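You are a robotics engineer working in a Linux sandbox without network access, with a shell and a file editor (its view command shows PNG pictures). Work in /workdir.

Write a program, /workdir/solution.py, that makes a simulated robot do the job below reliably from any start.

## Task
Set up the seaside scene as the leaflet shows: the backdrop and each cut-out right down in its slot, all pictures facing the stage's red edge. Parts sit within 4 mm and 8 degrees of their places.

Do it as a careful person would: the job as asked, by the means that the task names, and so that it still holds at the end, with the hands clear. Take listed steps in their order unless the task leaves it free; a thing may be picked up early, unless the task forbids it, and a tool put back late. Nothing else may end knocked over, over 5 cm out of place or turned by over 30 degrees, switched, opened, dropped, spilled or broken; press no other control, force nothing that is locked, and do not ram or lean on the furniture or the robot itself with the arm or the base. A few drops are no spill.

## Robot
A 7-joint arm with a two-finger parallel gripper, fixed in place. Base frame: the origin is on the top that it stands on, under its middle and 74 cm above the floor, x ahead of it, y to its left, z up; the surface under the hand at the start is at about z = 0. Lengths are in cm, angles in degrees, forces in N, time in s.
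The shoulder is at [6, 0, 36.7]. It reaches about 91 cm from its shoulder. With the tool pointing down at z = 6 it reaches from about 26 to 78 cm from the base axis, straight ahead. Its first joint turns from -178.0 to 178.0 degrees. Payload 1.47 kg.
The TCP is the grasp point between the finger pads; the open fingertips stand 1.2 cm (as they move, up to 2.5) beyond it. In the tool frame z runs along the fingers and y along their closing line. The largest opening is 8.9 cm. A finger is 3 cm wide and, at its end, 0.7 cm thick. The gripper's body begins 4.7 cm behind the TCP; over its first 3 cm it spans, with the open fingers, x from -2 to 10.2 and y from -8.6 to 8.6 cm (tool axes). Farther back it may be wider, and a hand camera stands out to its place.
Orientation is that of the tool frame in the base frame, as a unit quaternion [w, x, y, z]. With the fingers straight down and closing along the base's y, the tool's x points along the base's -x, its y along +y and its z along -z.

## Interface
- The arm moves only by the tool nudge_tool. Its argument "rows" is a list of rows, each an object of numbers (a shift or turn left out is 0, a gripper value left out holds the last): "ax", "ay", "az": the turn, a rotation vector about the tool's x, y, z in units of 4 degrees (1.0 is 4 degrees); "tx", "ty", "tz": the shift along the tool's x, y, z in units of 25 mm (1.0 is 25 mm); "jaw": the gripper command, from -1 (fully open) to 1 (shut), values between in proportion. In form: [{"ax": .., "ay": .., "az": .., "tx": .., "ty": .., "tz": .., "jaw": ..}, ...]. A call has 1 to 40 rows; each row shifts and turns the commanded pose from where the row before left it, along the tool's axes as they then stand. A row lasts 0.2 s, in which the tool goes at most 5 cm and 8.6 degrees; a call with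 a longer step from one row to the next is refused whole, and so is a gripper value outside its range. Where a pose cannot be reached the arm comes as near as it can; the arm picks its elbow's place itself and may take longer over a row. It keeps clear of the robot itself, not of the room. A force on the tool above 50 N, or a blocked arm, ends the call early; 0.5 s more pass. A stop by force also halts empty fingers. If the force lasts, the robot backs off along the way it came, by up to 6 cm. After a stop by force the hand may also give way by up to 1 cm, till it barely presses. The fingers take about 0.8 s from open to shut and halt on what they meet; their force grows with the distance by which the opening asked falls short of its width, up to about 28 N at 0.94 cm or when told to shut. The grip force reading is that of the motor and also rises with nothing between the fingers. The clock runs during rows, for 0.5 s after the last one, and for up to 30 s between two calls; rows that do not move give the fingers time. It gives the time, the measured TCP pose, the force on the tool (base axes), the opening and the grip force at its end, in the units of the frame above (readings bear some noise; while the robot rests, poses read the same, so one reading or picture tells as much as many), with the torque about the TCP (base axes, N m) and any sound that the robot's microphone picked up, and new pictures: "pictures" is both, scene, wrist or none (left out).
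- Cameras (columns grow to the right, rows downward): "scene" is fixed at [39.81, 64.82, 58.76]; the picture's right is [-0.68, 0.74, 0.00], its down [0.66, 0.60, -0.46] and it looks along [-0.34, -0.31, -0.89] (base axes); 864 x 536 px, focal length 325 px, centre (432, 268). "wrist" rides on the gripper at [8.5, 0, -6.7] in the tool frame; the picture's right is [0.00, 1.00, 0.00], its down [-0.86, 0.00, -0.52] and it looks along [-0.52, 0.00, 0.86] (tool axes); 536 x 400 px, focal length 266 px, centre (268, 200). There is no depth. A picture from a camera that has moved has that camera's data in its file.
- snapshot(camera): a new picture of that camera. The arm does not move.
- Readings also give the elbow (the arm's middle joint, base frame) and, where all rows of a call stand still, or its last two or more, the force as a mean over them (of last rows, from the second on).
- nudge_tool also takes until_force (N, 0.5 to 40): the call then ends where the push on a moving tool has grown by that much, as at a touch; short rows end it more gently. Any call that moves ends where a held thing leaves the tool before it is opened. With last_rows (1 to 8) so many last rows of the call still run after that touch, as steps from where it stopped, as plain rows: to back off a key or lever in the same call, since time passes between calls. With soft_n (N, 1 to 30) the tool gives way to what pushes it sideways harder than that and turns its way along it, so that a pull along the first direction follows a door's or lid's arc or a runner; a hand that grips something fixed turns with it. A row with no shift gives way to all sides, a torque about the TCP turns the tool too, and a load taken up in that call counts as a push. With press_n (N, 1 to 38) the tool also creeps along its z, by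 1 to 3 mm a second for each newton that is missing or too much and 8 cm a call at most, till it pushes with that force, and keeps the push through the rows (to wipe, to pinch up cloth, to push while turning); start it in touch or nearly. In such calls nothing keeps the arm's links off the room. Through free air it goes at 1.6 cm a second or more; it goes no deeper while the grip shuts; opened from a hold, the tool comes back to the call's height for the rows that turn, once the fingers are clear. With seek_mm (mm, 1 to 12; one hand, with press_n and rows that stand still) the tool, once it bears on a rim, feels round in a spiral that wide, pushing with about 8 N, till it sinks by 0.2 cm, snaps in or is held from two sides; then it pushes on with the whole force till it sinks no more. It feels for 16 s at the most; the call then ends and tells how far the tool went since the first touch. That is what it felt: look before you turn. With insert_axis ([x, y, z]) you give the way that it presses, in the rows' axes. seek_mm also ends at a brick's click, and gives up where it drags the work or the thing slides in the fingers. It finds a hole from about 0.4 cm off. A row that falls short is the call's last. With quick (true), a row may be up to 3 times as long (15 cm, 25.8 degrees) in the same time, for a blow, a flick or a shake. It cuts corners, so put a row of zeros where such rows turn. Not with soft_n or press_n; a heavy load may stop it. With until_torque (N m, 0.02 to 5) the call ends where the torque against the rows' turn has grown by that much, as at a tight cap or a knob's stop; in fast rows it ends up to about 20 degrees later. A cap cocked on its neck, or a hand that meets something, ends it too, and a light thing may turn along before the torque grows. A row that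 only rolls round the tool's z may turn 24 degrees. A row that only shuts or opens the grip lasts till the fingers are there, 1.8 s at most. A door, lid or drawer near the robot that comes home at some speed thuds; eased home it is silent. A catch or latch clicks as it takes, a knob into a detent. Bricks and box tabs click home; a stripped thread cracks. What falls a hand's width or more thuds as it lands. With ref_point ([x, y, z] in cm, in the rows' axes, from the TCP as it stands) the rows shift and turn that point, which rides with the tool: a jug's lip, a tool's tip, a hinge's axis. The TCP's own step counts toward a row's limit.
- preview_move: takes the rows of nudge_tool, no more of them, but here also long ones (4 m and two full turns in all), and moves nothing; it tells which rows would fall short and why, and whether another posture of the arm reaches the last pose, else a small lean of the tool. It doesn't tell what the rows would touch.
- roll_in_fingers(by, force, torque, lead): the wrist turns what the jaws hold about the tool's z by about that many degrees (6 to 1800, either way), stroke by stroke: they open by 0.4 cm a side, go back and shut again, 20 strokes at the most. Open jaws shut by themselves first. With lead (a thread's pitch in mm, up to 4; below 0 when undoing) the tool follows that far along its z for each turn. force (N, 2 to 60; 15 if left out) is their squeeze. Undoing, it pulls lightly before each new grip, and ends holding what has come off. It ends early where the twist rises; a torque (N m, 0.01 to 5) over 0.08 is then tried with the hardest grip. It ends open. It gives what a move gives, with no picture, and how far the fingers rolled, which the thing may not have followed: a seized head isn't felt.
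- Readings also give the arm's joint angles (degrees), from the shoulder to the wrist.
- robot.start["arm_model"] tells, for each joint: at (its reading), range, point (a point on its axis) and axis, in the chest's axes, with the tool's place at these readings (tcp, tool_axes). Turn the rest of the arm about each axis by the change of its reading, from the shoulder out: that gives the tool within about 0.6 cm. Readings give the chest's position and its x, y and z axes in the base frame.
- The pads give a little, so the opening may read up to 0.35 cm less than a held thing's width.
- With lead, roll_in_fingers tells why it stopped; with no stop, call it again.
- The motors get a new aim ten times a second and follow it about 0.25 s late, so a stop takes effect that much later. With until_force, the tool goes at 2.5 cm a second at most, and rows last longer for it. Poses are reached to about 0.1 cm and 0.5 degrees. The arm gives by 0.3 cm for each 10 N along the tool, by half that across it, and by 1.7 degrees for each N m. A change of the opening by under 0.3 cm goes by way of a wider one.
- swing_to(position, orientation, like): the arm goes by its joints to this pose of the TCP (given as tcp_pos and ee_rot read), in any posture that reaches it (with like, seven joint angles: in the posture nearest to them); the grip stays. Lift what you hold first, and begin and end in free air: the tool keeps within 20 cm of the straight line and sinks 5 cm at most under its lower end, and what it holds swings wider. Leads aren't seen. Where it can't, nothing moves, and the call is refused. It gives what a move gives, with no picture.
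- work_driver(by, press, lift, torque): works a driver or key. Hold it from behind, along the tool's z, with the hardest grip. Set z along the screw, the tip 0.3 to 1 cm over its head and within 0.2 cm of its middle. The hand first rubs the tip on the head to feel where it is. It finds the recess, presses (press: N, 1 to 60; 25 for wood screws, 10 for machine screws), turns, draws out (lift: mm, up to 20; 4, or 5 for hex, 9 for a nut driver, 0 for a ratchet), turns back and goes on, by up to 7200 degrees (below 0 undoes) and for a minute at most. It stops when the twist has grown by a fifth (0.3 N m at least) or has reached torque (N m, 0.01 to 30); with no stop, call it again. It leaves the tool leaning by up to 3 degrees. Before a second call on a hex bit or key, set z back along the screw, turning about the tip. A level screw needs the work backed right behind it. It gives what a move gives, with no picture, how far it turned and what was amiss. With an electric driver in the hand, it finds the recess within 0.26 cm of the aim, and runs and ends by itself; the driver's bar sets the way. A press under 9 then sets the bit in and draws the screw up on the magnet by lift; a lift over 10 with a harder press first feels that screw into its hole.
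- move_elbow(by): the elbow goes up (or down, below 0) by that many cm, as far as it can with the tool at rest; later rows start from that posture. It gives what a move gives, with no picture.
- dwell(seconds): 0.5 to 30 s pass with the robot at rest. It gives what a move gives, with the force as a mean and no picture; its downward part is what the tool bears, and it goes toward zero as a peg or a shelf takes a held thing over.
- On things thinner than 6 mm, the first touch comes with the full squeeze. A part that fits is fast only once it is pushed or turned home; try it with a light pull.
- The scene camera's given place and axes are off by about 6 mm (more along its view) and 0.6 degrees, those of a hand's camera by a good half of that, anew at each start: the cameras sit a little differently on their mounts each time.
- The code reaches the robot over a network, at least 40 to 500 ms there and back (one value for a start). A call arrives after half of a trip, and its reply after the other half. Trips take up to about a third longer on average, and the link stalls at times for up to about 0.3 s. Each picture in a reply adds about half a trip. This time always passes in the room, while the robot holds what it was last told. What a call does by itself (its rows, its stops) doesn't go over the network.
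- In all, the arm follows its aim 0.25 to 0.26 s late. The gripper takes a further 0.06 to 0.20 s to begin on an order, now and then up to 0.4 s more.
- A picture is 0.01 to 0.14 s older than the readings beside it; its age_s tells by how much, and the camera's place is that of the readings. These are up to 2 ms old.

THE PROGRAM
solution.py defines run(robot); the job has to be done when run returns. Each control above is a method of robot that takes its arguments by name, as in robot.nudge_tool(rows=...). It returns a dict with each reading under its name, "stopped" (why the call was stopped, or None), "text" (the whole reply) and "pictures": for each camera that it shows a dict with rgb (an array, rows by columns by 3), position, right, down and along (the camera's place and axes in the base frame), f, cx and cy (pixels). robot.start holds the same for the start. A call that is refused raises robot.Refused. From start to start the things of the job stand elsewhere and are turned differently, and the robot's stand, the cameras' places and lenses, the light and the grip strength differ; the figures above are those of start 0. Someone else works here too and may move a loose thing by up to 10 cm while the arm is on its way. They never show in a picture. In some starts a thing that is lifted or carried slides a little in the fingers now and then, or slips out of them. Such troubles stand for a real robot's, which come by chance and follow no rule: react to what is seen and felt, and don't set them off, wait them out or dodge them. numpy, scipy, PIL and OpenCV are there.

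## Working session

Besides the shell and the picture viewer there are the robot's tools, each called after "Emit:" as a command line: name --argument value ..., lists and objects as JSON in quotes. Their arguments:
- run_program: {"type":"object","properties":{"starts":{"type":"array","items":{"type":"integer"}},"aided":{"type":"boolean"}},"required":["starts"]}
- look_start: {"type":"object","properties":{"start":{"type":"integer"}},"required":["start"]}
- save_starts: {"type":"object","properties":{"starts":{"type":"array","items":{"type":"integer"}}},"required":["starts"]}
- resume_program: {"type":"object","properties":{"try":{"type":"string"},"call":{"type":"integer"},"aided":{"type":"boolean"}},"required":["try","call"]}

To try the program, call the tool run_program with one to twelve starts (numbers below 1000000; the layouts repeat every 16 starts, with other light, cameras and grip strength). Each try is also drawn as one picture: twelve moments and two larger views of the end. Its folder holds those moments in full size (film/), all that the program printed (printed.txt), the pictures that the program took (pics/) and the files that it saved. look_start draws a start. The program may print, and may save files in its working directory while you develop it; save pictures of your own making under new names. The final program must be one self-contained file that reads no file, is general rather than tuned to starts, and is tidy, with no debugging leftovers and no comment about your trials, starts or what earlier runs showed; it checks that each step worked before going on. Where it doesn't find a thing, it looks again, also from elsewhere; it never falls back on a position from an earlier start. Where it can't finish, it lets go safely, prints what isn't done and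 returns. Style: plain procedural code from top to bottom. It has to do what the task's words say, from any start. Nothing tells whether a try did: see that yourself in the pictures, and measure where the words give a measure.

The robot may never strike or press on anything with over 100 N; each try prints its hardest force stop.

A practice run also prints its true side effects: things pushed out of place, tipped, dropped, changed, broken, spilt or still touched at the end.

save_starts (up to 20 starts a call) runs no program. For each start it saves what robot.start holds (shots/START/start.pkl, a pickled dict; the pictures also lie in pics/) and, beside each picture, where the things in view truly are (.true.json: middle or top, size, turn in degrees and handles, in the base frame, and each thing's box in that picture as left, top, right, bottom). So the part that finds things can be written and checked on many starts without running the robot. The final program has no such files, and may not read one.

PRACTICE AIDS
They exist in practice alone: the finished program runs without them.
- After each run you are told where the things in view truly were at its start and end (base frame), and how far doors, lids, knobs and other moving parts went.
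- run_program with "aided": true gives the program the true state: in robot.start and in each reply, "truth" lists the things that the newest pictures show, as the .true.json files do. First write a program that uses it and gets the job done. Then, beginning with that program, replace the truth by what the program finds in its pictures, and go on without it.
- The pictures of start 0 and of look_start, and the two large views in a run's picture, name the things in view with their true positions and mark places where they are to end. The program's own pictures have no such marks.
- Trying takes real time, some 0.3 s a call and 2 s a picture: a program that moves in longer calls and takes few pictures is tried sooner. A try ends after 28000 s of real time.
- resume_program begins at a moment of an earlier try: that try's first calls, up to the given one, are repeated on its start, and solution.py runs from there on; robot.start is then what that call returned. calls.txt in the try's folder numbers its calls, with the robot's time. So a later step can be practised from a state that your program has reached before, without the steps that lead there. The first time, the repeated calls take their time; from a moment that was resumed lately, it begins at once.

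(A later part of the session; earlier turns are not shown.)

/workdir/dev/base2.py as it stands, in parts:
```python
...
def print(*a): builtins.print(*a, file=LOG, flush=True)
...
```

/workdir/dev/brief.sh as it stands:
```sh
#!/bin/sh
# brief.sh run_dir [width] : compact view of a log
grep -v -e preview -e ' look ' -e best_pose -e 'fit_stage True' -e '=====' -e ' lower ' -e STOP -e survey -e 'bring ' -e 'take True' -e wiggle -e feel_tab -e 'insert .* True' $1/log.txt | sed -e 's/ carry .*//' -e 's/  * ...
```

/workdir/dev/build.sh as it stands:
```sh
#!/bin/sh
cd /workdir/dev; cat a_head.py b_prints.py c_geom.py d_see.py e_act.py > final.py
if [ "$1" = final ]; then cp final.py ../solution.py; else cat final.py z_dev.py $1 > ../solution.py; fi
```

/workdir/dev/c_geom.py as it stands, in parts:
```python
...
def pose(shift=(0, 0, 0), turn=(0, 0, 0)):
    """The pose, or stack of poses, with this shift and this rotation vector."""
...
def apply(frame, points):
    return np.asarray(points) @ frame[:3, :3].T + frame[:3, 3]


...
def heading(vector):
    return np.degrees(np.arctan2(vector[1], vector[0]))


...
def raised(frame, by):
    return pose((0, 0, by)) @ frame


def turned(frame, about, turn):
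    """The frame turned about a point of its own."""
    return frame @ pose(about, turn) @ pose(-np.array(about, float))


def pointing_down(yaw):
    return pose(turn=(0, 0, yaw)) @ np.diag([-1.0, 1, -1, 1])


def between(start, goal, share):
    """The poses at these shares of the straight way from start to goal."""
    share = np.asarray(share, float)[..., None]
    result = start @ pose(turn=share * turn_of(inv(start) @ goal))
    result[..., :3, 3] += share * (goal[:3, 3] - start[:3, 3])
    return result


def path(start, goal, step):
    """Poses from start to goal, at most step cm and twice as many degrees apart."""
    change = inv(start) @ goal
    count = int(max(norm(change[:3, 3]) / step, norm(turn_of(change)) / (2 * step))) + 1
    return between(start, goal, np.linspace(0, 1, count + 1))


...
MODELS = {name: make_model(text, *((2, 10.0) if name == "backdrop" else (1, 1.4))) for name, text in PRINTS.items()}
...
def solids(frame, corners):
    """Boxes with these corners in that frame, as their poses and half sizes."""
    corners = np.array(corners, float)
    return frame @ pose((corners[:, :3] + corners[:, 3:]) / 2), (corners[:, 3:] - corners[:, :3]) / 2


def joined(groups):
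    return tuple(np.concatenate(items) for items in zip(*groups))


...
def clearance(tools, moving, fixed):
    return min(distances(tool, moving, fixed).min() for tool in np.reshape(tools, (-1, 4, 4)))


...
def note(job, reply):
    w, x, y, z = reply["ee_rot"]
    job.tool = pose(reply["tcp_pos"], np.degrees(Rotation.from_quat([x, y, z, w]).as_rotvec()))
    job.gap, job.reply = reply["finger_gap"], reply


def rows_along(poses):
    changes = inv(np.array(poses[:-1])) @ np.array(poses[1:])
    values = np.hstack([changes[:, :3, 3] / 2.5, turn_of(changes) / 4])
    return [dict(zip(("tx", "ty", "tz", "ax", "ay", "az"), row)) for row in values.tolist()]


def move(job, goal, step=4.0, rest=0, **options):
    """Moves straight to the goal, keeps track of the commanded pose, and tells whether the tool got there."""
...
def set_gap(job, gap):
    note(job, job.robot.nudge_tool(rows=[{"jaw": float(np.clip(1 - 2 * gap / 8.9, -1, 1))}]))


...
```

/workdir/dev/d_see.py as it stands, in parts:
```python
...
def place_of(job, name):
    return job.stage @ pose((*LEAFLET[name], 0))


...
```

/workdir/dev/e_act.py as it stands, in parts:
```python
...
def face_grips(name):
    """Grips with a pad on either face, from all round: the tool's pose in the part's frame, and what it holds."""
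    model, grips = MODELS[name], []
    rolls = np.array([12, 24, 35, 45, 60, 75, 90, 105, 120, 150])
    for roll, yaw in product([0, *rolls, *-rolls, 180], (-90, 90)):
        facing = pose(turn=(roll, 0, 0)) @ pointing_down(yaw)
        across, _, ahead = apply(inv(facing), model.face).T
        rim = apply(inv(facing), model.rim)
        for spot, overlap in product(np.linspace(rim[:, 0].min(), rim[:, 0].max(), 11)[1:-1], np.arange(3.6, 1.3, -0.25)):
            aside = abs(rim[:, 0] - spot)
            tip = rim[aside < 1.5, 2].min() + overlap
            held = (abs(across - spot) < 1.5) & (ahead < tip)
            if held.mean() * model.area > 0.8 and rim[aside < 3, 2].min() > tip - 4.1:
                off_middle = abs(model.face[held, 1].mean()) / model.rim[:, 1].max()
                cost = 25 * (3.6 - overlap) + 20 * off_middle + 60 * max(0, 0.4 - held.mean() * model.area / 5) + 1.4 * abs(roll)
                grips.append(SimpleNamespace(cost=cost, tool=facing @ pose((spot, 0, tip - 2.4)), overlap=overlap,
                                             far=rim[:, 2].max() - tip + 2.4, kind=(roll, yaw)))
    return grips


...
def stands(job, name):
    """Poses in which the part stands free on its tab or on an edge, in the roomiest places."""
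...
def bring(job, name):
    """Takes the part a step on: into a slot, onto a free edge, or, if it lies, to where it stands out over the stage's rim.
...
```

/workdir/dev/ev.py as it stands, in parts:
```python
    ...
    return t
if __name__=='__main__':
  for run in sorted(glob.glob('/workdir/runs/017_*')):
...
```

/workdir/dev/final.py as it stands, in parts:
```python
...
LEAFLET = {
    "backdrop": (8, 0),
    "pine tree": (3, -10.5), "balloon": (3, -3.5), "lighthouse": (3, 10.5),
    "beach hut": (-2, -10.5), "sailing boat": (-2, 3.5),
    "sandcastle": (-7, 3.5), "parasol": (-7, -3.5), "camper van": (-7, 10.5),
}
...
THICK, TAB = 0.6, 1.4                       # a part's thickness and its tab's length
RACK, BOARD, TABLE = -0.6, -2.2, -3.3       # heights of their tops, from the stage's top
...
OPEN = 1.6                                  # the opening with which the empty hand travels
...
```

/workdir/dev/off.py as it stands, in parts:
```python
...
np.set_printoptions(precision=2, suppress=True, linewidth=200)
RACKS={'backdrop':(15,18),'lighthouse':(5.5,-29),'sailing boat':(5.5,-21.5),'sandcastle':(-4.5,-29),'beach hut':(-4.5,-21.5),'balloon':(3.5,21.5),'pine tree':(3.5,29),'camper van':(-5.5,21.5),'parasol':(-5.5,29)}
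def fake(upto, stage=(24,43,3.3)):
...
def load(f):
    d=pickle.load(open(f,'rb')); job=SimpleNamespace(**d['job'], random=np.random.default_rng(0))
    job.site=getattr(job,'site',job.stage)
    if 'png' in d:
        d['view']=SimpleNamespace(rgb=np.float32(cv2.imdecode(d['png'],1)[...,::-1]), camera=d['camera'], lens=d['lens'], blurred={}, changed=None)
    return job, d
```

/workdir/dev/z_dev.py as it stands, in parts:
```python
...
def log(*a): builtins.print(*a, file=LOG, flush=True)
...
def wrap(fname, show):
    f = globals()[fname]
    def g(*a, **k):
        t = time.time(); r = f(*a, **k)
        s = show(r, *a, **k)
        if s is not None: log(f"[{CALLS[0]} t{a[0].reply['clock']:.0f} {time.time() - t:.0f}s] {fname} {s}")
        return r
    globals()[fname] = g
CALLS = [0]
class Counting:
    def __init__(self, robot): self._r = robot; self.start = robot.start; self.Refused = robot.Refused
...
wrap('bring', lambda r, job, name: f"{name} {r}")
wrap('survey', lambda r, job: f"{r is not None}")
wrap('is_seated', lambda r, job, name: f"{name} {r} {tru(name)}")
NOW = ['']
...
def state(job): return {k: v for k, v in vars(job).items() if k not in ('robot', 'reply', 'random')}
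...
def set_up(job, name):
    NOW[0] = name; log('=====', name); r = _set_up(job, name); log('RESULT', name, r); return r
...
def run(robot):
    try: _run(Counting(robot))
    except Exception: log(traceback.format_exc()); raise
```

```bash
cd /workdir; python3 - <<'E'
p='dev/e_act.py'; s=open(p).read()
s=s.replace('''                off_middle = abs(model.face[held, 1].mean()) / model.rim[:, 1].max()
''','''                off_middle = abs(apply(facing, (spot, 0, tip - overlap / 2))[1]) / model.rim[:, 1].max()
''')
open(p,'w').write(s)
E
dev/build.sh final; cat > dev/mc.py <<'E'
from off import *
F.in_reach=lambda job,ways: True
F.move=lambda *a,**k: True
F.follow=lambda *a,**k: True
STEPS=[]
def co(job,name,way):
    job.where[name]=way.goal
    STEPS.append(('span' if way.width>THICK else 'pinch')+str(np.int32(way.kind).tolist())+('>slot' if way.depth else '>rest'))
    return np.zeros(3)
F.carry_out=co
_drag=F.drag
def dr(job,name,goal):
    r=_drag(job,name,goal)
    if r: STEPS.append('drag')
    return r
F.drag=dr
def floor(job,p):
    x,y=p[:,0],p[:,1]
    z=np.where((abs(x)<10)&(abs(y)<15),0,np.where((x>-11)&(x<18)&(abs(y)<36),BOARD,TABLE))
    for n,(rx,ry) in RACKS.items(): z=np.where((abs(x-rx)<1.1)&(abs(y-ry)<MODELS[n].tab+2.4),RACK,z)
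    return z
def sample(rng,name,kind):
    model=MODELS[name]
    for _ in range(200):
        job=fake(name); job.aim=pose((30,43,38))@pointing_down(0)
        a,b=np.array(RACKS[name],float),np.array(LEAFLET[name],float); p=a+rng.uniform()*(b-a); p[0]+=rng.normal()*0.5
        st=stands(job,name)[::4]; rolls=[heading(s[2,[2,1]]) for s in st]
        roll=0 if kind in('tab','flat0') else rng.choice([r for r in rolls if 40<abs(r)<120])
        w=pose(turn=(0,0,rng.normal()*8))@pose(turn=(roll,0,0))
        w=pose((0,0,-apply(w,model.rim)[:,2].min()))@w
        if kind.startswith('flat'): w=pose(turn=(0,0,rng.normal()*15))@pose(turn=(0,rng.choice([-90,90]),0))@w
        w=pose((*p,0))@w
        pts=apply(w,np.vstack([model.rim,model.face]))
        fl=floor(job,pts); c=apply(w,model.face.mean(0))
        low=pts[:,2]<pts[:,2].min()+0.1
        w=raised(w,(fl-pts[:,2]).max()+(0.3 if kind.startswith('flat') else 0))
        if kind.startswith('flat') and floor(job,c[None])[0]<fl.max(): continue
        w=job.stage@w
        others=joined([solids(job.where[n],MODELS[n].boxes) for n in job.where if n!=name])
        if clearance(w,solids(np.eye(4),model.boxes),others)>0:
            job.where[name]=w; return job
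    return None
if __name__=='__main__':
    rng=np.random.default_rng(int(sys.argv[1]))
    for name in LEAFLET:
        for kind in sys.argv[2:]:
            if name=='backdrop' and kind in('edge','flat1'): continue
            job=sample(rng,name,kind)
            if job is None: continue
            w0=inv(job.stage)@job.where[name]; STEPS.clear(); t=time.time(); ok=False
            for i in range(5):
                if bring(job,name) is None: break
                if np.allclose(job.where[name],place_of(job,name)): ok=True; break
            print('OK ' if ok else 'NO ',name[:8],kind,apply(w0,MODELS[name].middle).round(1),'up',w0[2,:3].round(1),f'{time.time()-t:.0f}s',' '.join(STEPS).replace(', ',','),flush=True)
E
(timeout 550 dev/py dev/mc.py 1 edge flat0 flat1 > /tmp/mc1.txt 2>&1 &  timeout 550 dev/py dev/mc.py 2 edge flat0 flat1 > /tmp/mc2.txt 2>&1; wait); cat /tmp/mc1.txt /tmp/mc2.txt
```

```text
OK  backdrop flat0 [-1.1  0.7  3.8] up [1.  0.3 0. ] 2s pinch[0,-90,25]>slot
NO  pine tre edge [ 2.7 20.2  1.1] up [ 0.   1.  -0.3] 14s 
OK  pine tre flat0 [-2.2 -2.9  0.6] up [ 1.  -0.1  0. ] 12s span[340,0]>rest pinch[0,-90,31]>slot
OK  pine tre flat1 [2.9 8.5 0.5] up [ 1.   0.  -0.1] 12s span[0,0]>rest pinch[0,-90,31]>slot
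OK  balloon edge [4.3 1.3 2.6] up [ 0.  -1.   0.1] 4s pinch[24,90,37]>slot
OK  balloon flat0 [-2.8 15.   0.3] up [ 1.  -0.1  0. ] 13s span[170,0]>rest pinch[0,-90,31]>slot
OK  balloon flat1 [4.1 1.3 0.3] up [-1.  0. -0.] 16s span[140,-20]>rest pinch[0,90,31]>slot
NO  lighthou edge [ 5.  -4.9  1.6] up [ 0.  -1.  -0.2] 16s 
OK  lighthou flat0 [-2.9  1.3  0.4] up [1. 0. 0.] 12s span[0,0]>rest pinch[0,-90,37]>slot
OK  lighthou flat1 [1.4 5.3 0.4] up [ 1. -0. -0.] 12s span[180,-20]>rest pinch[0,-90,37]>slot
OK  beach hu edge [ -2.9 -14.4   2.6] up [ 0.  -1.   0.1] 2s pinch[60,-90,0]>slot
OK  beach hu flat0 [ -6.7 -11.5   0.7] up [1.  0.2 0. ] 14s span[0,0]>rest pinch[0,-90,37]>slot
OK  beach hu flat1 [-2.9 -9.2  0.7] up [ 1.  -0.  -0.1] 15s span[10,0]>rest pinch[0,-90,37]>slot
OK  sailing  edge [  3.8 -21.7  -0.2] up [ 0.   0.9 -0.3] 7s pinch[-45,-90,0]>slot pinch[0,90,0]>slot
OK  sailing  flat0 [-7.1  1.9  0.4] up [1. 0. 0.] 14s span[340,0]>rest pinch[0,-90,37]>slot
OK  sailing  flat1 [ 0.1 -2.6  0.4] up [ 1. -0.  0.] 119s drag pinch[24,-90,37]>slot
OK  sandcast edge [ -5.  -26.1   1.7] up [ 0.   1.  -0.2] 2s pinch[-35,-90,0]>slot
OK  sandcast flat0 [-10.3   2.5   0.5] up [ 1.  -0.1  0. ] 3s pinch[0,-90,25]>slot
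OK  sandcast flat1 [-8.2 -4.1  0.7] up [ 1.  -0.  -0.2] 16s span[180,0]>rest pinch[0,-90,37]>slot
OK  parasol edge [-6.1 28.7  2.2] up [ 0.  -1.   0.1] 2s pinch[24,-90,0]>slot
NO  parasol flat0 [-0.8  8.   0.6] up [-1.  -0.1  0. ] 145s 
OK  parasol flat1 [-5.2 11.7  0.7] up [-1.   0.   0.1] 21s span[220,0]>rest pinch[0,90,37]>slot
OK  camper v edge [-6.4 13.5  2.8] up [ 0. -1. -0.] 2s pinch[24,90,0]>slot
OK  camper v flat0 [-3.  11.8  0.4] up [-1.  0.  0.] 26s span[270,0]>rest pinch[0,90,37]>slot
OK  camper v flat1 [-3.4 14.4  0.3] up [-1. -0.  0.] 4s pinch[0,90,37]>slot
OK  backdrop flat0 [1.6 3.8 3.1] up [1.  0.2 0. ] 2s pinch[0,-90,25]>slot
OK  pine tre edge [ 3.6 -2.1  1.7] up [ 0.   1.  -0.3] 8s pinch[-45,-90,-31]>slot pinch[0,-90,0]>slot
OK  pine tre flat0 [-2.4 14.6  0.5] up [ 1.  -0.1  0. ] 12s span[20,0]>rest pinch[0,-90,31]>slot
OK  pine tre flat1 [ 3.5 -1.7  0.9] up [ 1.  -0.   0.1] 13s span[0,0]>rest pinch[0,-90,31]>slot
OK  balloon edge [4.1 8.4 2.6] up [0.  1.  0.1] 10s pinch[-60,-90,-37]>slot pinch[0,-90,0]>slot
OK  balloon flat0 [-3.1  1.3  0.6] up [1.  0.1 0. ] 13s span[210,0]>rest pinch[0,-90,31]>slot
OK  balloon flat1 [-1.1 10.6  0.4] up [1. 0. 0.] 14s span[330,0]>rest pinch[0,-90,31]>slot
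OK  lighthou edge [  4.5 -13.9   1.6] up [ 0.   1.  -0.2] 2s pinch[-90,90,0]>slot
OK  lighthou flat0 [-2.6  5.   0.7] up [ 1.  -0.2  0. ] 12s span[0,0]>rest pinch[0,-90,37]>slot
OK  lighthou flat1 [ 2.2 14.3  0.4] up [ 1.   0.  -0.1] 11s span[0,0]>rest pinch[0,-90,37]>slot
OK  beach hu edge [ -3.3 -20.2   1.9] up [0.  1.  0.1] 6s pinch[-35,-90,0]>slot pinch[0,-90,0]>slot
OK  beach hu flat0 [ -6.9 -10.5   0.9] up [ 1.  -0.2  0. ] 14s span[180,0]>rest pinch[0,-90,37]>slot
OK  beach hu flat1 [ -1.1 -11.2   0.7] up [-1.   0.   0.1] 16s span[180,0]>rest pinch[0,90,37]>slot
OK  sailing  edge [  1.8 -15.1   2. ] up [ 0.   0.9 -0.3] 7s pinch[-45,-90,0]>slot pinch[0,-90,0]>slot
OK  sailing  flat0 [-4.7 -4.5  0.8] up [1.  0.2 0. ] 15s span[340,0]>rest pinch[0,-90,37]>slot
OK  sailing  flat1 [0.2 0.3 0.5] up [-1.  0.  0.] 20s span[40,0]>rest pinch[0,90,37]>slot
OK  sandcast edge [ -4.5 -30.2   2.9] up [0.  0.7 0.7] 2s pinch[0,-90,0]>slot
OK  sandcast flat0 [ -8.9 -14.3   0.5] up [ 1.  -0.1  0. ] 2s pinch[12,-90,25]>slot
OK  sandcast flat1 [ -3.9 -20.4  -0. ] up [-1.   0.   0.1] 20s span[0,0]>rest pinch[0,90,37]>slot
OK  parasol edge [-6.8 21.9  2.2] up [ 0.  -1.   0.1] 5s pinch[24,-90,-18]>slot
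OK  parasol flat0 [-9.1 11.3  0.4] up [ 1. -0.  0.] 3s pinch[0,-90,25]>slot
OK  parasol flat1 [-3.3 -3.   0.9] up [-1.   0.  -0.2] 15s span[70,0]>rest pinch[0,90,37]>slot
OK  camper v edge [-4.9 16.6  2.8] up [0.  0.7 0.7] 2s pinch[-12,-90,0]>slot
OK  camper v flat0 [-10.1  13.    0.4] up [ 1.  -0.1  0. ] 2s pinch[0,-90,31]>slot
OK  camper v flat1 [-3.6 12.9  0.5] up [-1.  -0.1  0.1] 18s span[270,0]>rest pinch[0,90,37]>slot
```

```bash
cd /workdir; cat > dev/resume.sh <<'E'
#!/bin/sh
# resume.sh state.pkl limit_s name[,name...] [extra.py]
cd /workdir; python3 - "$@" <<'P'
import sys,base64,pickle
d=pickle.load(open(sys.argv[1],'rb'))
open('/workdir/dev/_resume.py','w').write((open('/workdir/dev/'+sys.argv[4]).read() if len(sys.argv)>4 else '')+f'''
import base64
STATE = pickle.loads(base64.b64decode({base64.b64encode(pickle.dumps(d['job']))!r}))
def run(robot):
    job = SimpleNamespace(**STATE, robot=Counting(robot), random=np.random.default_rng(0))
    note(job, robot.start); job.aim = job.tool
    LIMIT[0] = robot.start['clock'] + {sys.argv[2]}
    try:
        for name in {sys.argv[3].split(',')!r}: set_up(job, name)
    except Exception: log(traceback.format_exc())
''')
P
dev/build.sh _resume.py
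E
chmod +x dev/resume.sh; python3 - <<'E'
p='/workdir/dev/z_dev.py'; s=open(p).read()
s=s.replace("CALLS = [0]\n","CALLS = [0]; LIMIT = [2500]\n")
s=s.replace("            return r\n        return g","            if r.get('clock', 0) > LIMIT[0]: raise TimeoutError\n            return r\n        return g")
s=s.replace("wrap('survey'","wrap('swing', lambda r, job, goal: f\"{r} {job.reply['joint angles']}\" if not r else None)\nwrap('let_go', lambda r, job, width: f\"{width:.1f}\")\nwrap('survey'")
s=s.replace("    except Exception: log(traceback.format_exc()); raise","    except TimeoutError: log('TIME LIMIT')\n    except Exception: log(traceback.format_exc()); raise")
open(p,'w').write(s)
E
sed -i 's/-e survey/-e survey -e let_go/' dev/brief.sh; sed -n 419,423p runs/019_start5/calls.txt; ls runs/019_start5/plan*; dev/resume.sh runs/019_start5/plan_0421.pkl 400 balloon
```

```text
419 567.2 s nudge_tool
420 568.2 s nudge_tool
421 569.5 s move_elbow
422 579.4 s preview_move
423 579.6 s preview_move
runs/019_start5/plan_0037.pkl
runs/019_start5/plan_0094.pkl
runs/019_start5/plan_0134.pkl
runs/019_start5/plan_0196.pkl
runs/019_start5/plan_0241.pkl
runs/019_start5/plan_0421.pkl
runs/019_start5/plan_0494.pkl
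runs/019_start5/plan_0884.pkl
runs/019_start5/plan_0921.pkl
runs/019_start5/plan_1017.pkl
runs/019_start5/plan_1098.pkl
runs/019_start5/plan_1177.pkl
runs/019_start5/plan_1372.pkl
runs/019_start5/plan_1684.pkl
runs/019_start5/plan_1747.pkl
runs/019_start5/plan_1806.pkl
runs/019_start5/plan_2020.pkl
```

Emit:
resume_program --try "019_start5" --call 421 --aided true

```text
start 5: the program ran to its end; ended at 821 s after 283 calls; force stops 0; side effects: none; picture: runs/020_start5/film.png
truly, at the start (base frame, cm): seaside backdrop middle [44.0, 56.0, 8.5], turned -90.0 degrees; lighthouse cut-out middle [34.5, 9.0, 6.8], turned -90.0 degrees; balloon cut-out middle [32.5, 59.5, 6.7], turned -90.0 degrees; pine tree cut-out middle [32.5, 67.0, 6.4], turned -90.0 degrees; sailing boat cut-out middle [34.5, 16.6, 5.5], turned -90.0 degrees; beach hut cut-out middle [24.5, 16.5, 5.0], turned -90.0 degrees; camper van cut-out middle [23.5, 59.5, 4.1], turned -90.0 degrees; sandcastle cut-out middle [24.5, 9.0, 4.2], turned -90.0 degrees; parasol cut-out middle [23.5, 67.0, 4.7], turned -90.0 degrees; slotted stage middle [29.0, 38.0, 2.2], turned -90.0 degrees; cut-out board middle [32.5, 38.0, 2.1], turned -90.0 degrees; seaside scene leaflet middle [58.5, 2.3, 13.3], turned -90.0 degrees
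truly, at the end (base frame, cm): seaside backdrop middle [36.2, 44.2, 4.1], turned -88.0 degrees; lighthouse cut-out middle [34.5, 9.0, 6.8], turned -90.0 degrees; balloon cut-out middle [34.1, 52.6, 3.6], turned 1.0 degrees; pine tree cut-out middle [35.6, 35.8, 4.4], turned -106.0 degrees; sailing boat cut-out middle [34.5, 16.6, 5.5], turned -90.0 degrees; beach hut cut-out middle [24.5, 16.5, 5.0], turned -90.0 degrees; camper van cut-out middle [23.5, 59.5, 4.1], turned -90.0 degrees; sandcastle cut-out middle [24.5, 9.0, 4.2], turned -90.0 degrees; parasol cut-out middle [23.5, 67.0, 4.7], turned -90.0 degrees; slotted stage middle [29.0, 38.0, 2.2], turned -90.0 degrees; cut-out board middle [32.5, 38.0, 2.1], turned -90.0 degrees
```

```bash
cd /workdir; grep -v -e preview -e best_pose -e 'fit_stage True' runs/020_start5/log.txt | sed -e 's/  */ /g' | cut -c1-230 | head -50
```

```text
===== balloon
[3 t568 3s] look [32.3 32.89 3.61] b-0 e65 d24 tcp [26.36 26.63 17.06]
[7 t572 5s] look [32.3 32.89 3.61] b-100 e65 d24 tcp [29.67 34.59 19.47]
[7 t572 9s] locate balloon False [31.78 32.42 3.65] [-0.26 -8.28 0.44] r[-32. 89.4 33.6] | true [34.1, 52.6, 3.6] yaw 1.0 tilt 90 foot 3.3
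[12 t577 6s] look [28.77 29.76 3.42] b-0 e52 d30.615 tcp [18.47 24.5 22.73]
[15 t580 4s] look [28.77 29.76 3.42] b-90 e72 d30.615 tcp [28.65 30.79 25.67]
[19 t580 2s] look [28.77 29.76 3.42] b90 e68 d30.615 NONE
[22 t583 4s] look [28.77 29.76 3.42] b90 e68 d38.614999999999995 tcp [28.49 12.68 28.45]
[25 t602 14s] look [28.78 43.76 3.42] b-0 e52 d32 tcp [15.28 37.66 21.51]
[28 t605 4s] look [28.78 43.76 3.42] b-90 e72 d32 tcp [28.61 44.88 27.38]
[31 t608 4s] look [28.78 43.76 3.42] b90 e68 d32 tcp [28.81 29.48 22.26]
[32 t608 12s] look [38.54 36.61 9.67] b119 e40 d24 NONE
[36 t629 5s] look [38.54 36.61 9.67] b119 e40 d32 tcp [42.8 17.1 22.41]
[39 t632 4s] look [38.54 36.61 9.67] b149 e58 d24 tcp [41.82 27.46 22.62]
[39 t632 22s] locate balloon False [38.84 36.23 9.17] [11.56 -3.99 2.86] r[-17.5 -42.6 -55.2] | true [34.1, 52.6, 3.6] yaw 1.0 tilt 90 foot 3.3
[43 t632 3s] look [28.76 15.76 3.42] b-0 e52 d32 NONE
[47 t632 2s] look [28.76 15.76 3.42] b-0 e52 d40 NONE
[50 t639 5s] look [28.76 15.76 3.42] b-90 e72 d32 tcp [28.62 17.14 27.05]
[54 t639 2s] look [28.76 15.76 3.42] b90 e68 d32 NONE
[58 t639 2s] look [28.76 15.76 3.42] b90 e68 d40 NONE
[61 t642 4s] look [28.76 15.76 3.42] b-45 e55 d32 tcp [20.68 19.89 25.31]
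[65 t642 2s] look [28.76 15.76 3.42] b45 e55 d32 NONE
[69 t642 3s] look [28.76 15.76 3.42] b45 e55 d40 NONE
[74 t647 5s] look [28.76 15.76 3.42] b180 e80 d32 tcp [29.34 10.25 26.53]
[74 t647 0s] look [33.82 25. 3.53] b-157 e40 d24 NONE
[75 t647 12s] look [33.82 25. 3.53] b-157 e40 d32 NONE
[75 t647 0s] look [33.82 25. 3.53] b-127 e58 d24 NONE
[78 t666 5s] look [33.82 25. 3.53] b-127 e58 d32 tcp [37.88 30.42 26.21]
[81 t669 4s] look [33.82 25. 3.53] b-187 e58 d24 tcp [38. 19.23 17.88]
[81 t669 23s] locate balloon False [33.52 24.78 4.12] [ 2.78 -14.56 4.1 ] r[-157.4 -35.1 -42.6] | true [34.1, 52.6, 3.6] yaw 1.0 tilt 90 foot 3.3
[85 t669 4s] look [14.77 29.77 3.42] b-0 e52 d32 NONE
[89 t669 3s] look [14.77 29.77 3.42] b-0 e52 d40 NONE
[92 t676 4s] look [14.77 29.77 3.42] b-90 e72 d32 tcp [11.73 31.66 26.89]
[96 t676 2s] look [14.77 29.77 3.42] b90 e68 d32 NONE
[100 t676 2s] look [14.77 29.77 3.42] b90 e68 d40 NONE
[103 t679 4s] look [14.77 29.77 3.42] b-45 e55 d32 tcp [ 3.77 33.31 24.28]
[107 t679 2s] look [14.77 29.77 3.42] b45 e55 d32 NONE
[111 t679 2s] look [14.77 29.77 3.42] b45 e55 d40 NONE
[114 t683 4s] look [14.77 29.77 3.42] b180 e80 d32 tcp [15.67 24.43 26.43]
[117 t701 14s] look [40.77 29.75 3.42] b-0 e52 d32 tcp [27.19 23.57 21.77]
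[123 t705 5s] look [40.77 29.75 3.42] b-90 e72 d32 tcp [35.48 33.55 26.01]
[127 t705 1s] look [40.77 29.75 3.42] b90 e68 d32 NONE
[130 t708 4s] look [40.77 29.75 3.42] b90 e68 d40 tcp [34.86 15.42 30.84]
[133 t724 13s] look [36.75 38.77 6.36] b160 e40 d24 tcp [43.38 33.66 20.1 ]
[136 t727 3s] look [36.75 38.77 6.36] b190 e58 d24 tcp [39.32 39.09 22.3 ]
[136 t727 17s] locate balloon False [36.63 38.96 5.7 ] [ 6.89 2.08 -1.52] r[ 18.4 -20.3 156.4] | true [34.1, 52.6, 3.6] yaw 1.0 tilt 90 foot 3.3
[139 t732 5s] look [24.8 59.76 3.42] b-0 e52 d32 tcp [ 6.57 56.36 18.26]
[143 t732 2s] look [24.8 59.76 3.42] b-90 e72 d32 NONE
[147 t732 2s] look [24.8 59.76 3.42] b-90 e72 d40 NONE
[150 t736 4s] look [24.8 59.76 3.42] b90 e68 d32 tcp [19.37 48.53 23.47]
```

View /workdir/runs/020_start5/film.png

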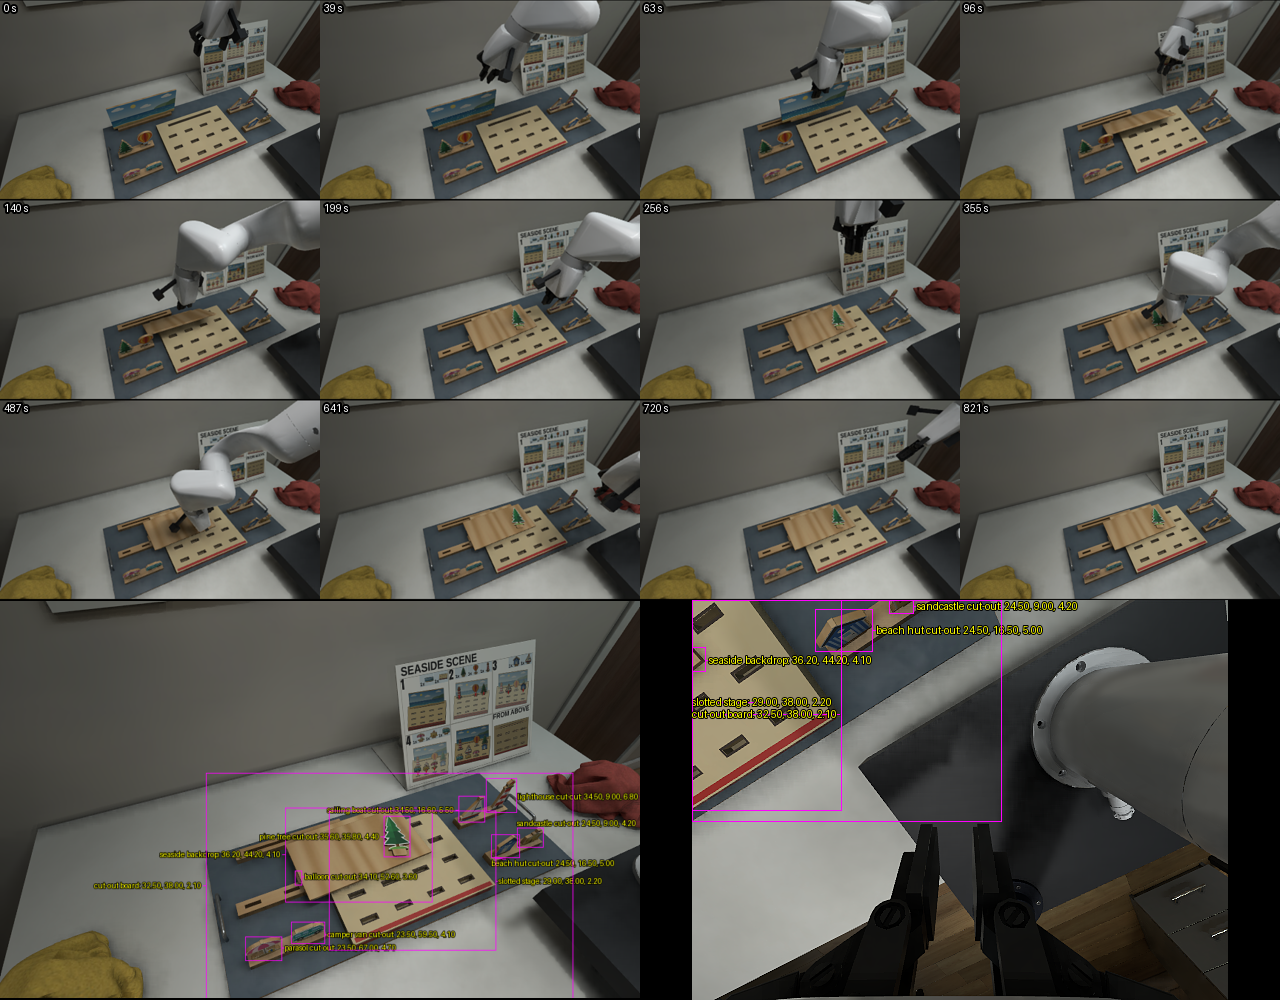

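```bash
cd /workdir; cat > dev/exp_drop3.py <<'E'

# ======== practice: drop parts on their way
DROPPED = set()
RNG = [None]
_follow = follow
_carry_out = carry_out
CARRY = [None]
def carry_out(job, name, way):
    CARRY[0] = way
    return _carry_out(job, name, way)
def follow(job, ways, step=4.0):
    name = NOW[0]
    if CARRY[0] and ways is CARRY[0].carrying and name not in DROPPED and SCENARIO.get(name):
        DROPPED.add(name); kind, share = SCENARIO[name]
        if RNG[0] is None: RNG[0] = np.random.default_rng(int(abs(job.mount[:3, 3]).sum() * 1e6))
        poses = [job.aim] + list(ways)
        lens = [norm((a - b)[:3, 3]) for a, b in zip(poses, poses[1:])]
        at = (share or RNG[0].uniform(0.05, 1)) * sum(lens); i = 0
        while at > lens[i]: at -= lens[i]; i += 1
        if kind == 'move':
            _follow(job, poses[1:i + 1], step)
            line = path(job.aim, between(poses[i], poses[i + 1], min(1, (at + 9) / lens[i])), 2.5)
            rows = rows_along(line) + [{}]
            rows[max(0, min(len(rows) - 2, int(at / 2.5) - 1))]['jaw'] = 1 - 2 * 1.0 / 8.9
            note(job, job.robot.nudge_tool(rows=rows)); job.aim = job.tool
            point = job.tool
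        else:
            _follow(job, poses[1:i + 1] + [between(poses[i], poses[i + 1], at / lens[i])], step)
            part = job.aim @ CARRY[0].held
            if kind != 'still':
                lean = {'down': -14, 'up': 14}[kind]
                move(job, pose((-2.0 * (kind == 'up'), 0, 0)) @ turned(part, (0, 0, 0), (0, lean, 0)) @ inv(CARRY[0].held), 1)
                move(job, raised(job.aim, -6), 0.5, until_force=3); job.aim = job.tool
            point = job.tool
            set_gap(job, 1.1)
        move(job, raised(job.aim, 7), 2); set_gap(job, 0); move(job, raised(job.aim, 1))
        log('DROP', name, kind, 'at', apply(inv(job.stage), point[:3, 3]), 'gap', job.gap)
        return False
    return _follow(job, ways, step)
_set_up2 = set_up
TRIED = set()
def set_up(job, name):
    if name not in SCENARIO or name in TRIED: return False
    TRIED.add(name); LIMIT[0] = job.reply['clock'] + 420
    try: return _set_up2(job, name)
    except TimeoutError:
        LIMIT[0] = 1e9; log('TIME LIMIT', name); job.aim = job.tool; set_gap(job, OPEN); move(job, raised(job.aim, 10))
E
cat > dev/scen.sh <<'E'
#!/bin/sh
cd /workdir; (cat dev/exp_drop3.py; echo "SCENARIO = $1"; echo "$2") > dev/_scen.py; dev/build.sh _scen.py
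E
chmod +x dev/scen.sh; dev/scen.sh "{'pine tree': ('down', 0.65), 'balloon': ('up', 0.7), 'camper van': ('down', 0.8)}"
```

```text
(no output)
```

Emit:
run_program --starts '[2]' --aided true

```text
start 2: the program ran to its end; ended at 822 s after 516 calls; force stops 0; side effects: none; picture: runs/021_start2/film.png
truly, at the start (base frame, cm): seaside backdrop middle [39.0, 61.0, 8.5], turned -90.0 degrees; lighthouse cut-out middle [29.5, 14.0, 6.8], turned -90.0 degrees; balloon cut-out middle [27.5, 64.5, 6.7], turned -90.0 degrees; pine tree cut-out middle [27.5, 72.0, 6.4], turned -90.0 degrees; sailing boat cut-out middle [29.5, 21.6, 5.5], turned -90.0 degrees; beach hut cut-out middle [19.5, 21.5, 5.0], turned -90.0 degrees; camper van cut-out middle [18.5, 64.5, 4.1], turned -90.0 degrees; sandcastle cut-out middle [19.5, 14.0, 4.2], turned -90.0 degrees; parasol cut-out middle [18.5, 72.0, 4.7], turned -90.0 degrees; slotted stage middle [24.0, 43.0, 2.2], turned -90.0 degrees
truly, at the end (base frame, cm): seaside backdrop middle [39.0, 61.0, 8.5], turned -90.0 degrees; lighthouse cut-out middle [29.5, 14.0, 6.8], turned -90.0 degrees; balloon cut-out middle [27.0, 39.5, 7.3], turned -90.0 degrees; pine tree cut-out middle [27.0, 32.4, 7.0], turned -91.0 degrees; sailing boat cut-out middle [29.5, 21.6, 5.5], turned -90.0 degrees; beach hut cut-out middle [19.5, 21.5, 5.0], turned -90.0 degrees; camper van cut-out middle [17.0, 53.5, 4.7], turned -90.0 degrees; sandcastle cut-out middle [19.5, 14.0, 4.2], turned -90.0 degrees; parasol cut-out middle [18.5, 72.0, 4.7], turned -90.0 degrees; slotted stage middle [24.0, 43.0, 2.2], turned -90.0 degrees; cut-out board middle [27.5, 43.0, 2.1], turned -90.0 degrees
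Not done: backdrop, lighthouse, beach hut, sailing boat, sandcastle, parasol
```

```bash
cd /workdir; grep -v -e preview -e best_pose -e 'fit_stage True' -e ' look ' -e survey -e 'NONE' -e wiggle runs/021_start2/log.txt | sed -e 's/ carry .*//' -e 's/  */ /g' -e 's/stopped in row.*//' -e 's/[0-9]* opts //' -e 's/ yaw / y/; s/ tilt / t/g; s/ foot / f/' | cut -c1-190 | head -90
```

```text
===== pine tree
[35 t50 11s] locate pine tree True [27.45 72.02 6.55] [ 3.34 29.03 -0.6 ] r[ 0. 0. -0.] | true [27.5, 72.0, 6.4] y-90.0 t0 f1.3
[43 t55 4s] plan pine tree 1 goals grip [-0. -0.24 7.66] kind [ 12 -90 0] w 0.6 t12 depth 1.4 goal [ 3. -10.5 0. ] r[-0. 0. -0.]
[52 t73 17s] take True gap 0.6 | true [27.5, 72.0, 11.0] y-91.0 t0 f5.9
[56 t82 4s] move STOP [23.15 45.62 12.16] want [23.1 45.65 8.68] F [-1.0, 0.3, 0.2] gap 0.6 
DROP pine tree down at [-0.83 2.6 8.76] gap 0.0
[66 t95 7s] let_go 0.6
[66 t95 51s] bring pine tree [23.96 45.91 16.92]
[72 t103 10s] locate pine tree False [27.45 72.02 6.55] [ 3.32 29.03 -0.6 ] r[-0. 0. -0.] | true [19.6, 46.0, 3.6] y-89.0 t90 f3.3
[90 t141 18s] locate pine tree True [19.53 46.06 3.75] [-0.69 3.08 0.38] r[ -1.5 -90.5 3.1] | true [19.6, 46.0, 3.6] y-89.0 t90 f3.3
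[90 t141 51s] search pine tree True around [23.96 45.91 16.92] | true [19.6, 46.0, 3.6] y-89.0 t90 f3.3
[95 t147 8s] plan pine tree 13 goals grip [ 2.09 -0.26 0.95] kind [340 0] w 5.0 t3 depth 0 goal [-4.3 0. 0.3] r[ 0. -90. 0.]
[97 t147 1s] plan pine tree 1 goals grip [0. 0. 8.2] kind [ 0 -90 37] w 0.6 t53 depth 1.4 goal [ 3. -10.5 0. ] r[-0. -0. 0.]
[99 t147 1s] plan pine tree 1 goals grip [0. 0. 8.2] kind [ 0 -90 37] w 0.6 t53 depth 1.4 goal [ 3. -10.5 0. ] r[-0. -0. 0.]
[101 t147 1s] plan pine tree 1 goals grip [0. 0. 8.2] kind [ 0 -90 37] w 0.6 t53 depth 1.4 goal [ 3. -10.5 0. ] r[-0. -0. 0.]
[103 t147 1s] plan pine tree 3 goals grip [ 2.09 -0.26 0.95] kind [340 0] w 5.0 t3 depth 0 goal [-4.3 0. 0.3] r[ 0. -90. 0.]
[110 t175 10s] take False gap 0.0 | true [19.1, 44.8, 3.6] y-93.0 t90 f3.3
[116 t185 9s] let_go 5.2
[116 t185 48s] bring pine tree [18.84 46.06 4.12]
[122 t191 8s] locate pine tree True [19.23 45.44 3.76] [-1.03 2.18 0.41] r[ -4.1 -90.7 -0.9] | true [19.3, 45.4, 3.6] y-93.0 t90 f3.3
[127 t196 9s] plan pine tree 13 goals grip [ 2.09 -0.26 0.95] kind [340 0] w 5.0 t2 depth 0 goal [-4.3 0. 0.3] r[ -0. -90. -0.]
[129 t196 1s] plan pine tree 1 goals grip [0. 0. 8.2] kind [ 0 -90 37] w 0.6 t53 depth 1.4 goal [ 3. -10.5 0. ] r[ 0. -0. -0.]
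[131 t196 2s] plan pine tree 1 goals grip [0. 0. 8.2] kind [ 0 -90 37] w 0.6 t53 depth 1.4 goal [ 3. -10.5 0. ] r[ 0. -0. -0.]
[133 t196 2s] plan pine tree 1 goals grip [0. 0. 8.2] kind [ 0 -90 37] w 0.6 t53 depth 1.4 goal [ 3. -10.5 0. ] r[ 0. -0. -0.]
[135 t196 1s] plan pine tree 3 goals grip [ 2.09 -0.26 0.95] kind [340 0] w 5.0 t2 depth 0 goal [-4.3 0. 0.3] r[ -0. -90. -0.]
[144 t225 13s] take True gap 5.22 | true [19.3, 45.3, 6.7] y-93.0 t90 f6.4
[147 t229 3s] move STOP [18.73 42.89 5.88] want [18.73 42.77 -3.72] F [0.2, 0.1, -0.8] gap 5.22 
[147 t229 3s] lower [19.74 43.13 3.84] r[ -0.1 -89.9 -0.3] gap 5.22 F [0.2, 0.1, -0.8]
[153 t238 8s] let_go 5.2
[153 t238 55s] bring pine tree [15.29 43.15 3.84]
[159 t243 8s] locate pine tree True [15.95 43.07 3.74] [-4.25 -0.04 0.35] r[ -1.9 -90.2 0.9] | true [16.0, 43.0, 3.6] y-90.0 t90 f3.3
[164 t249 1s] plan pine tree 1 goals grip [0. 0. 8.45] kind [ 0 -90 37] w 0.6 t53 depth 1.4 goal [ 3. -10.5 0. ] r[0. 0. 0.]
[176 t271 24s] take True gap 0.59 | true [17.3, 43.0, 9.5] y-90.0 t53 f6.1
[180 t279 5s] move STOP [25.69 30.26 13.51] want [25.7 30.42 12.24] F [-0.1, -0.3, 0.6] gap 0.59 
[180 t279 5s] lower [25.72 32.06 5.29] r[12.1 -0.2 -0.3] gap 0.59 F [-0.1, -0.3, 0.6]
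[183 t285 4s] move STOP [25.63 34.57 13.47] want [25.73 34.5 12.25] F [-0.1, -0.5, 0.5] gap 0.59 
[183 t285 4s] lower [25.6 32.84 5.24] r[-12.1 0.2 -0.2] gap 0.59 F [-0.1, -0.5, 0.5]
[184 t286 17s] feel_tab FELT tab [25.66 32.67 5.07] mid [25.66 33.63 10.13] r[-10.77 -0. -0.16] | true [25.7, 33.4, 10.0] y-90.0 t11 f4.5
[187 t290 2s] lower [26.98 32.5 5.12] r[ 0.1 0.2 -0.3] gap 0.59 F [0.5, 1.1, 1.0]
[188 t292 3s] lower [26.98 32.6 3.49] r[ 0.5 -0.1 -0.8] gap 0.59 F [1.0, 3.5, 2.3]
[188 t292 6s] push_in depth 1.32 of 1.4 gap 0.59
[188 t292 27s] insert pine tree True
[194 t300 8s] let_go 0.6
[194 t300 68s] bring pine tree [26.98 32.56 7.94]
[200 t308 10s] is_seated pine tree True | true [27.0, 32.5, 7.0] y-90.0 t0 f1.9
RESULT pine tree True
===== balloon
[206 t317 10s] locate balloon True [27.46 64.53 6.83] [ 3.3 21.52 -0.6 ] r[-0. 0. 0.] | true [27.5, 64.5, 6.7] y-90.0 t0 f1.3
[211 t322 2s] plan balloon 1 goals grip [ 0. -0. 8.25] kind [ 0 -90 0] w 0.6 t0 depth 1.4 goal [ 3. -3.5 0. ] r[ 0. -0. 0.]
[220 t339 15s] take True gap 0.59 | true [27.4, 64.5, 11.2] y-90.0 t0 f5.8
[223 t346 3s] move STOP [27.18 46.99 12.81] want [27.22 46.98 9.38] F [0.6, 0.0, 1.0] gap 0.59 
DROP balloon up at [3.19 4. 9.41] gap 0.01
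[233 t359 7s] let_go 0.6
[233 t359 42s] bring balloon [26.22 46.98 17.32]
[239 t366 9s] locate balloon False [27.46 64.53 6.83] [ 3.37 21.54 -0.6 ] r[-0. 0. -0.] | true [31.2, 46.9, 3.6] y-90.0 t90 f3.3
[257 t405 21s] locate balloon True [31.2 46.95 3.7 ] [3.19 3.96 0.41] r[ 2.3 91.7 2.1] | true [31.2, 46.9, 3.6] y-90.0 t90 f3.3
[257 t405 54s] search balloon True around [26.22 46.98 17.32] | true [31.2, 46.9, 3.6] y-90.0 t90 f3.3
[262 t411 7s] plan balloon 12 goals grip [-2. 0.04 6.28] kind [170 0] w 5.5 t3 depth 0 goal [-3.75 0. 0.3 ] r[-127.3 0. 127.3]
[264 t411 1s] plan balloon 1 goals grip [-0. -0. 8.75] kind [ 0 90 37] w 0.6 t53 depth 1.4 goal [ 3. -3.5 -0. ] r[0. 0. 0.]
[266 t411 1s] plan balloon 1 goals grip [-0. -0. 8.75] kind [ 0 90 37] w 0.6 t53 depth 1.4 goal [ 3. -3.5 -0. ] r[0. 0. 0.]
[268 t411 1s] plan balloon 1 goals grip [-0. -0. 8.75] kind [ 0 90 37] w 0.6 t53 depth 1.4 goal [ 3. -3.5 -0. ] r[0. 0. 0.]
[270 t411 1s] plan balloon 3 goals grip [-2. 0.04 6.28] kind [170 0] w 5.5 t3 depth 0 goal [-3.75 0. 0.3 ] r[-127.3 0. 127.3]
[280 t442 17s] take True gap 5.53 | true [31.2, 46.9, 6.5] y-90.0 t90 f6.2
[286 t459 4s] move STOP [13.74 43.04 5.54] want [13.92 43.03 -3.79] F [-0.4, -0.4, 0.8] gap 5.53 
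[286 t459 4s] lower [20.01 43.04 3.61] r[-127.1 0.5 127. ] gap 5.53 F [-0.4, -0.4, 0.8]
[292 t468 8s] let_go 5.5
[292 t468 70s] bring balloon [15.29 43.07 3.6 ]
[298 t474 8s] locate balloon True [16.16 43.07 3.69] [-3.79 -0.04 0.45] r[-129.7 1.3 124.6] | true [16.2, 43.1, 3.6] y89.0 t90 f3.3
[303 t479 1s] plan balloon 1 goals grip [-0. -0. 9.] kind [ 0 90 37] w 0.6 t55 depth 1.4 goal [ 3. -3.5 0. ] r[0. 0. 0.]
[315 t501 25s] take True gap 0.61 | true [17.2, 43.0, 9.8] y90.0 t55 f6.4
[320 t516 4s] move STOP [25.83 37.19 13.87] want [25.72 37.2 12.74] F [0.7, -0.5, 0.9] gap 0.61 
[320 t516 4s] lower [25.83 39.22 5.15] r[12.2 0.1 -0.4] gap 0.61 F [0.7, -0.5, 0.9]
[323 t522 4s] move STOP [25.75 41.55 13.9 ] want [25.75 41.51 12.81] F [-0.2, 0.4, -0.1] gap 0.61 
[323 t522 4s] lower [25.78 39.8 5.12] r[-12.2 -0.2 -0.3] gap 0.61 F [-0.2, 0.4, -0.1]
[324 t523 18s] feel_tab FELT tab [25.85 39.5 5.04] mid [25.83 40.58 10.36] r[-11.47 -0.25 -0.49] | true [25.8, 40.4, 10.3] y-90.0 t13 f4.4
[327 t527 2s] lower [26.87 39.51 5.19] r[-0. -0.2 -0.5] gap 0.61 F [-0.1, 0.1, 0.2]
[329 t529 2s] move STOP [27.01 39.48 13.82] want [26.95 39.4 12.46] F [-0.7, 0.3, 0.5] gap 0.61 
[329 t529 2s] lower [26.98 39.63 4.76] r[ 0.1 0.2 -0.2] gap 0.61 F [-0.7, 0.3, 0.5]
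[331 t535 3s] lower [26.95 39.76 3.44] r[ 0.6 0.2 -0.2] gap 0.61 F [-0.5, 3.1, 1.2]
[331 t535 18s] push_in depth 1.36 of 1.4 gap 0.61
[331 t535 39s] insert balloon True
[337 t544 8s] let_go 0.6
[337 t544 89s] bring balloon [26.96 39.71 8.16]
[344 t558 15s] is_seated balloon True | true [27.0, 39.5, 7.3] y-90.0 t0 f1.9
RESULT balloon True
===== camper van
[351 t567 10s] locate camper van True [18.42 64.47 4.18] [-5.66 21.37 -0.6 ] r[-0. 0. 0.] | true [18.5, 64.5, 4.1] y-90.0 t0 f1.3
[356 t572 1s] plan camper van 1 goals grip [ 0. -0. 2.95] kind [ 0 -90 0] w 0.6 t0 depth 1.4 goal [-7. 10.5 0. ] r[-0. -0. -0.]
[365 t588 17s] take True gap 0.65 | true [18.3, 64.6, 8.5] y-91.0 t0 f5.7
[368 t594 3s] move STOP [16.73 55.73 7.81] want [16.58 55.75 4.2 ] F [-0.9, 0.3, 0.4] gap 0.65 
```

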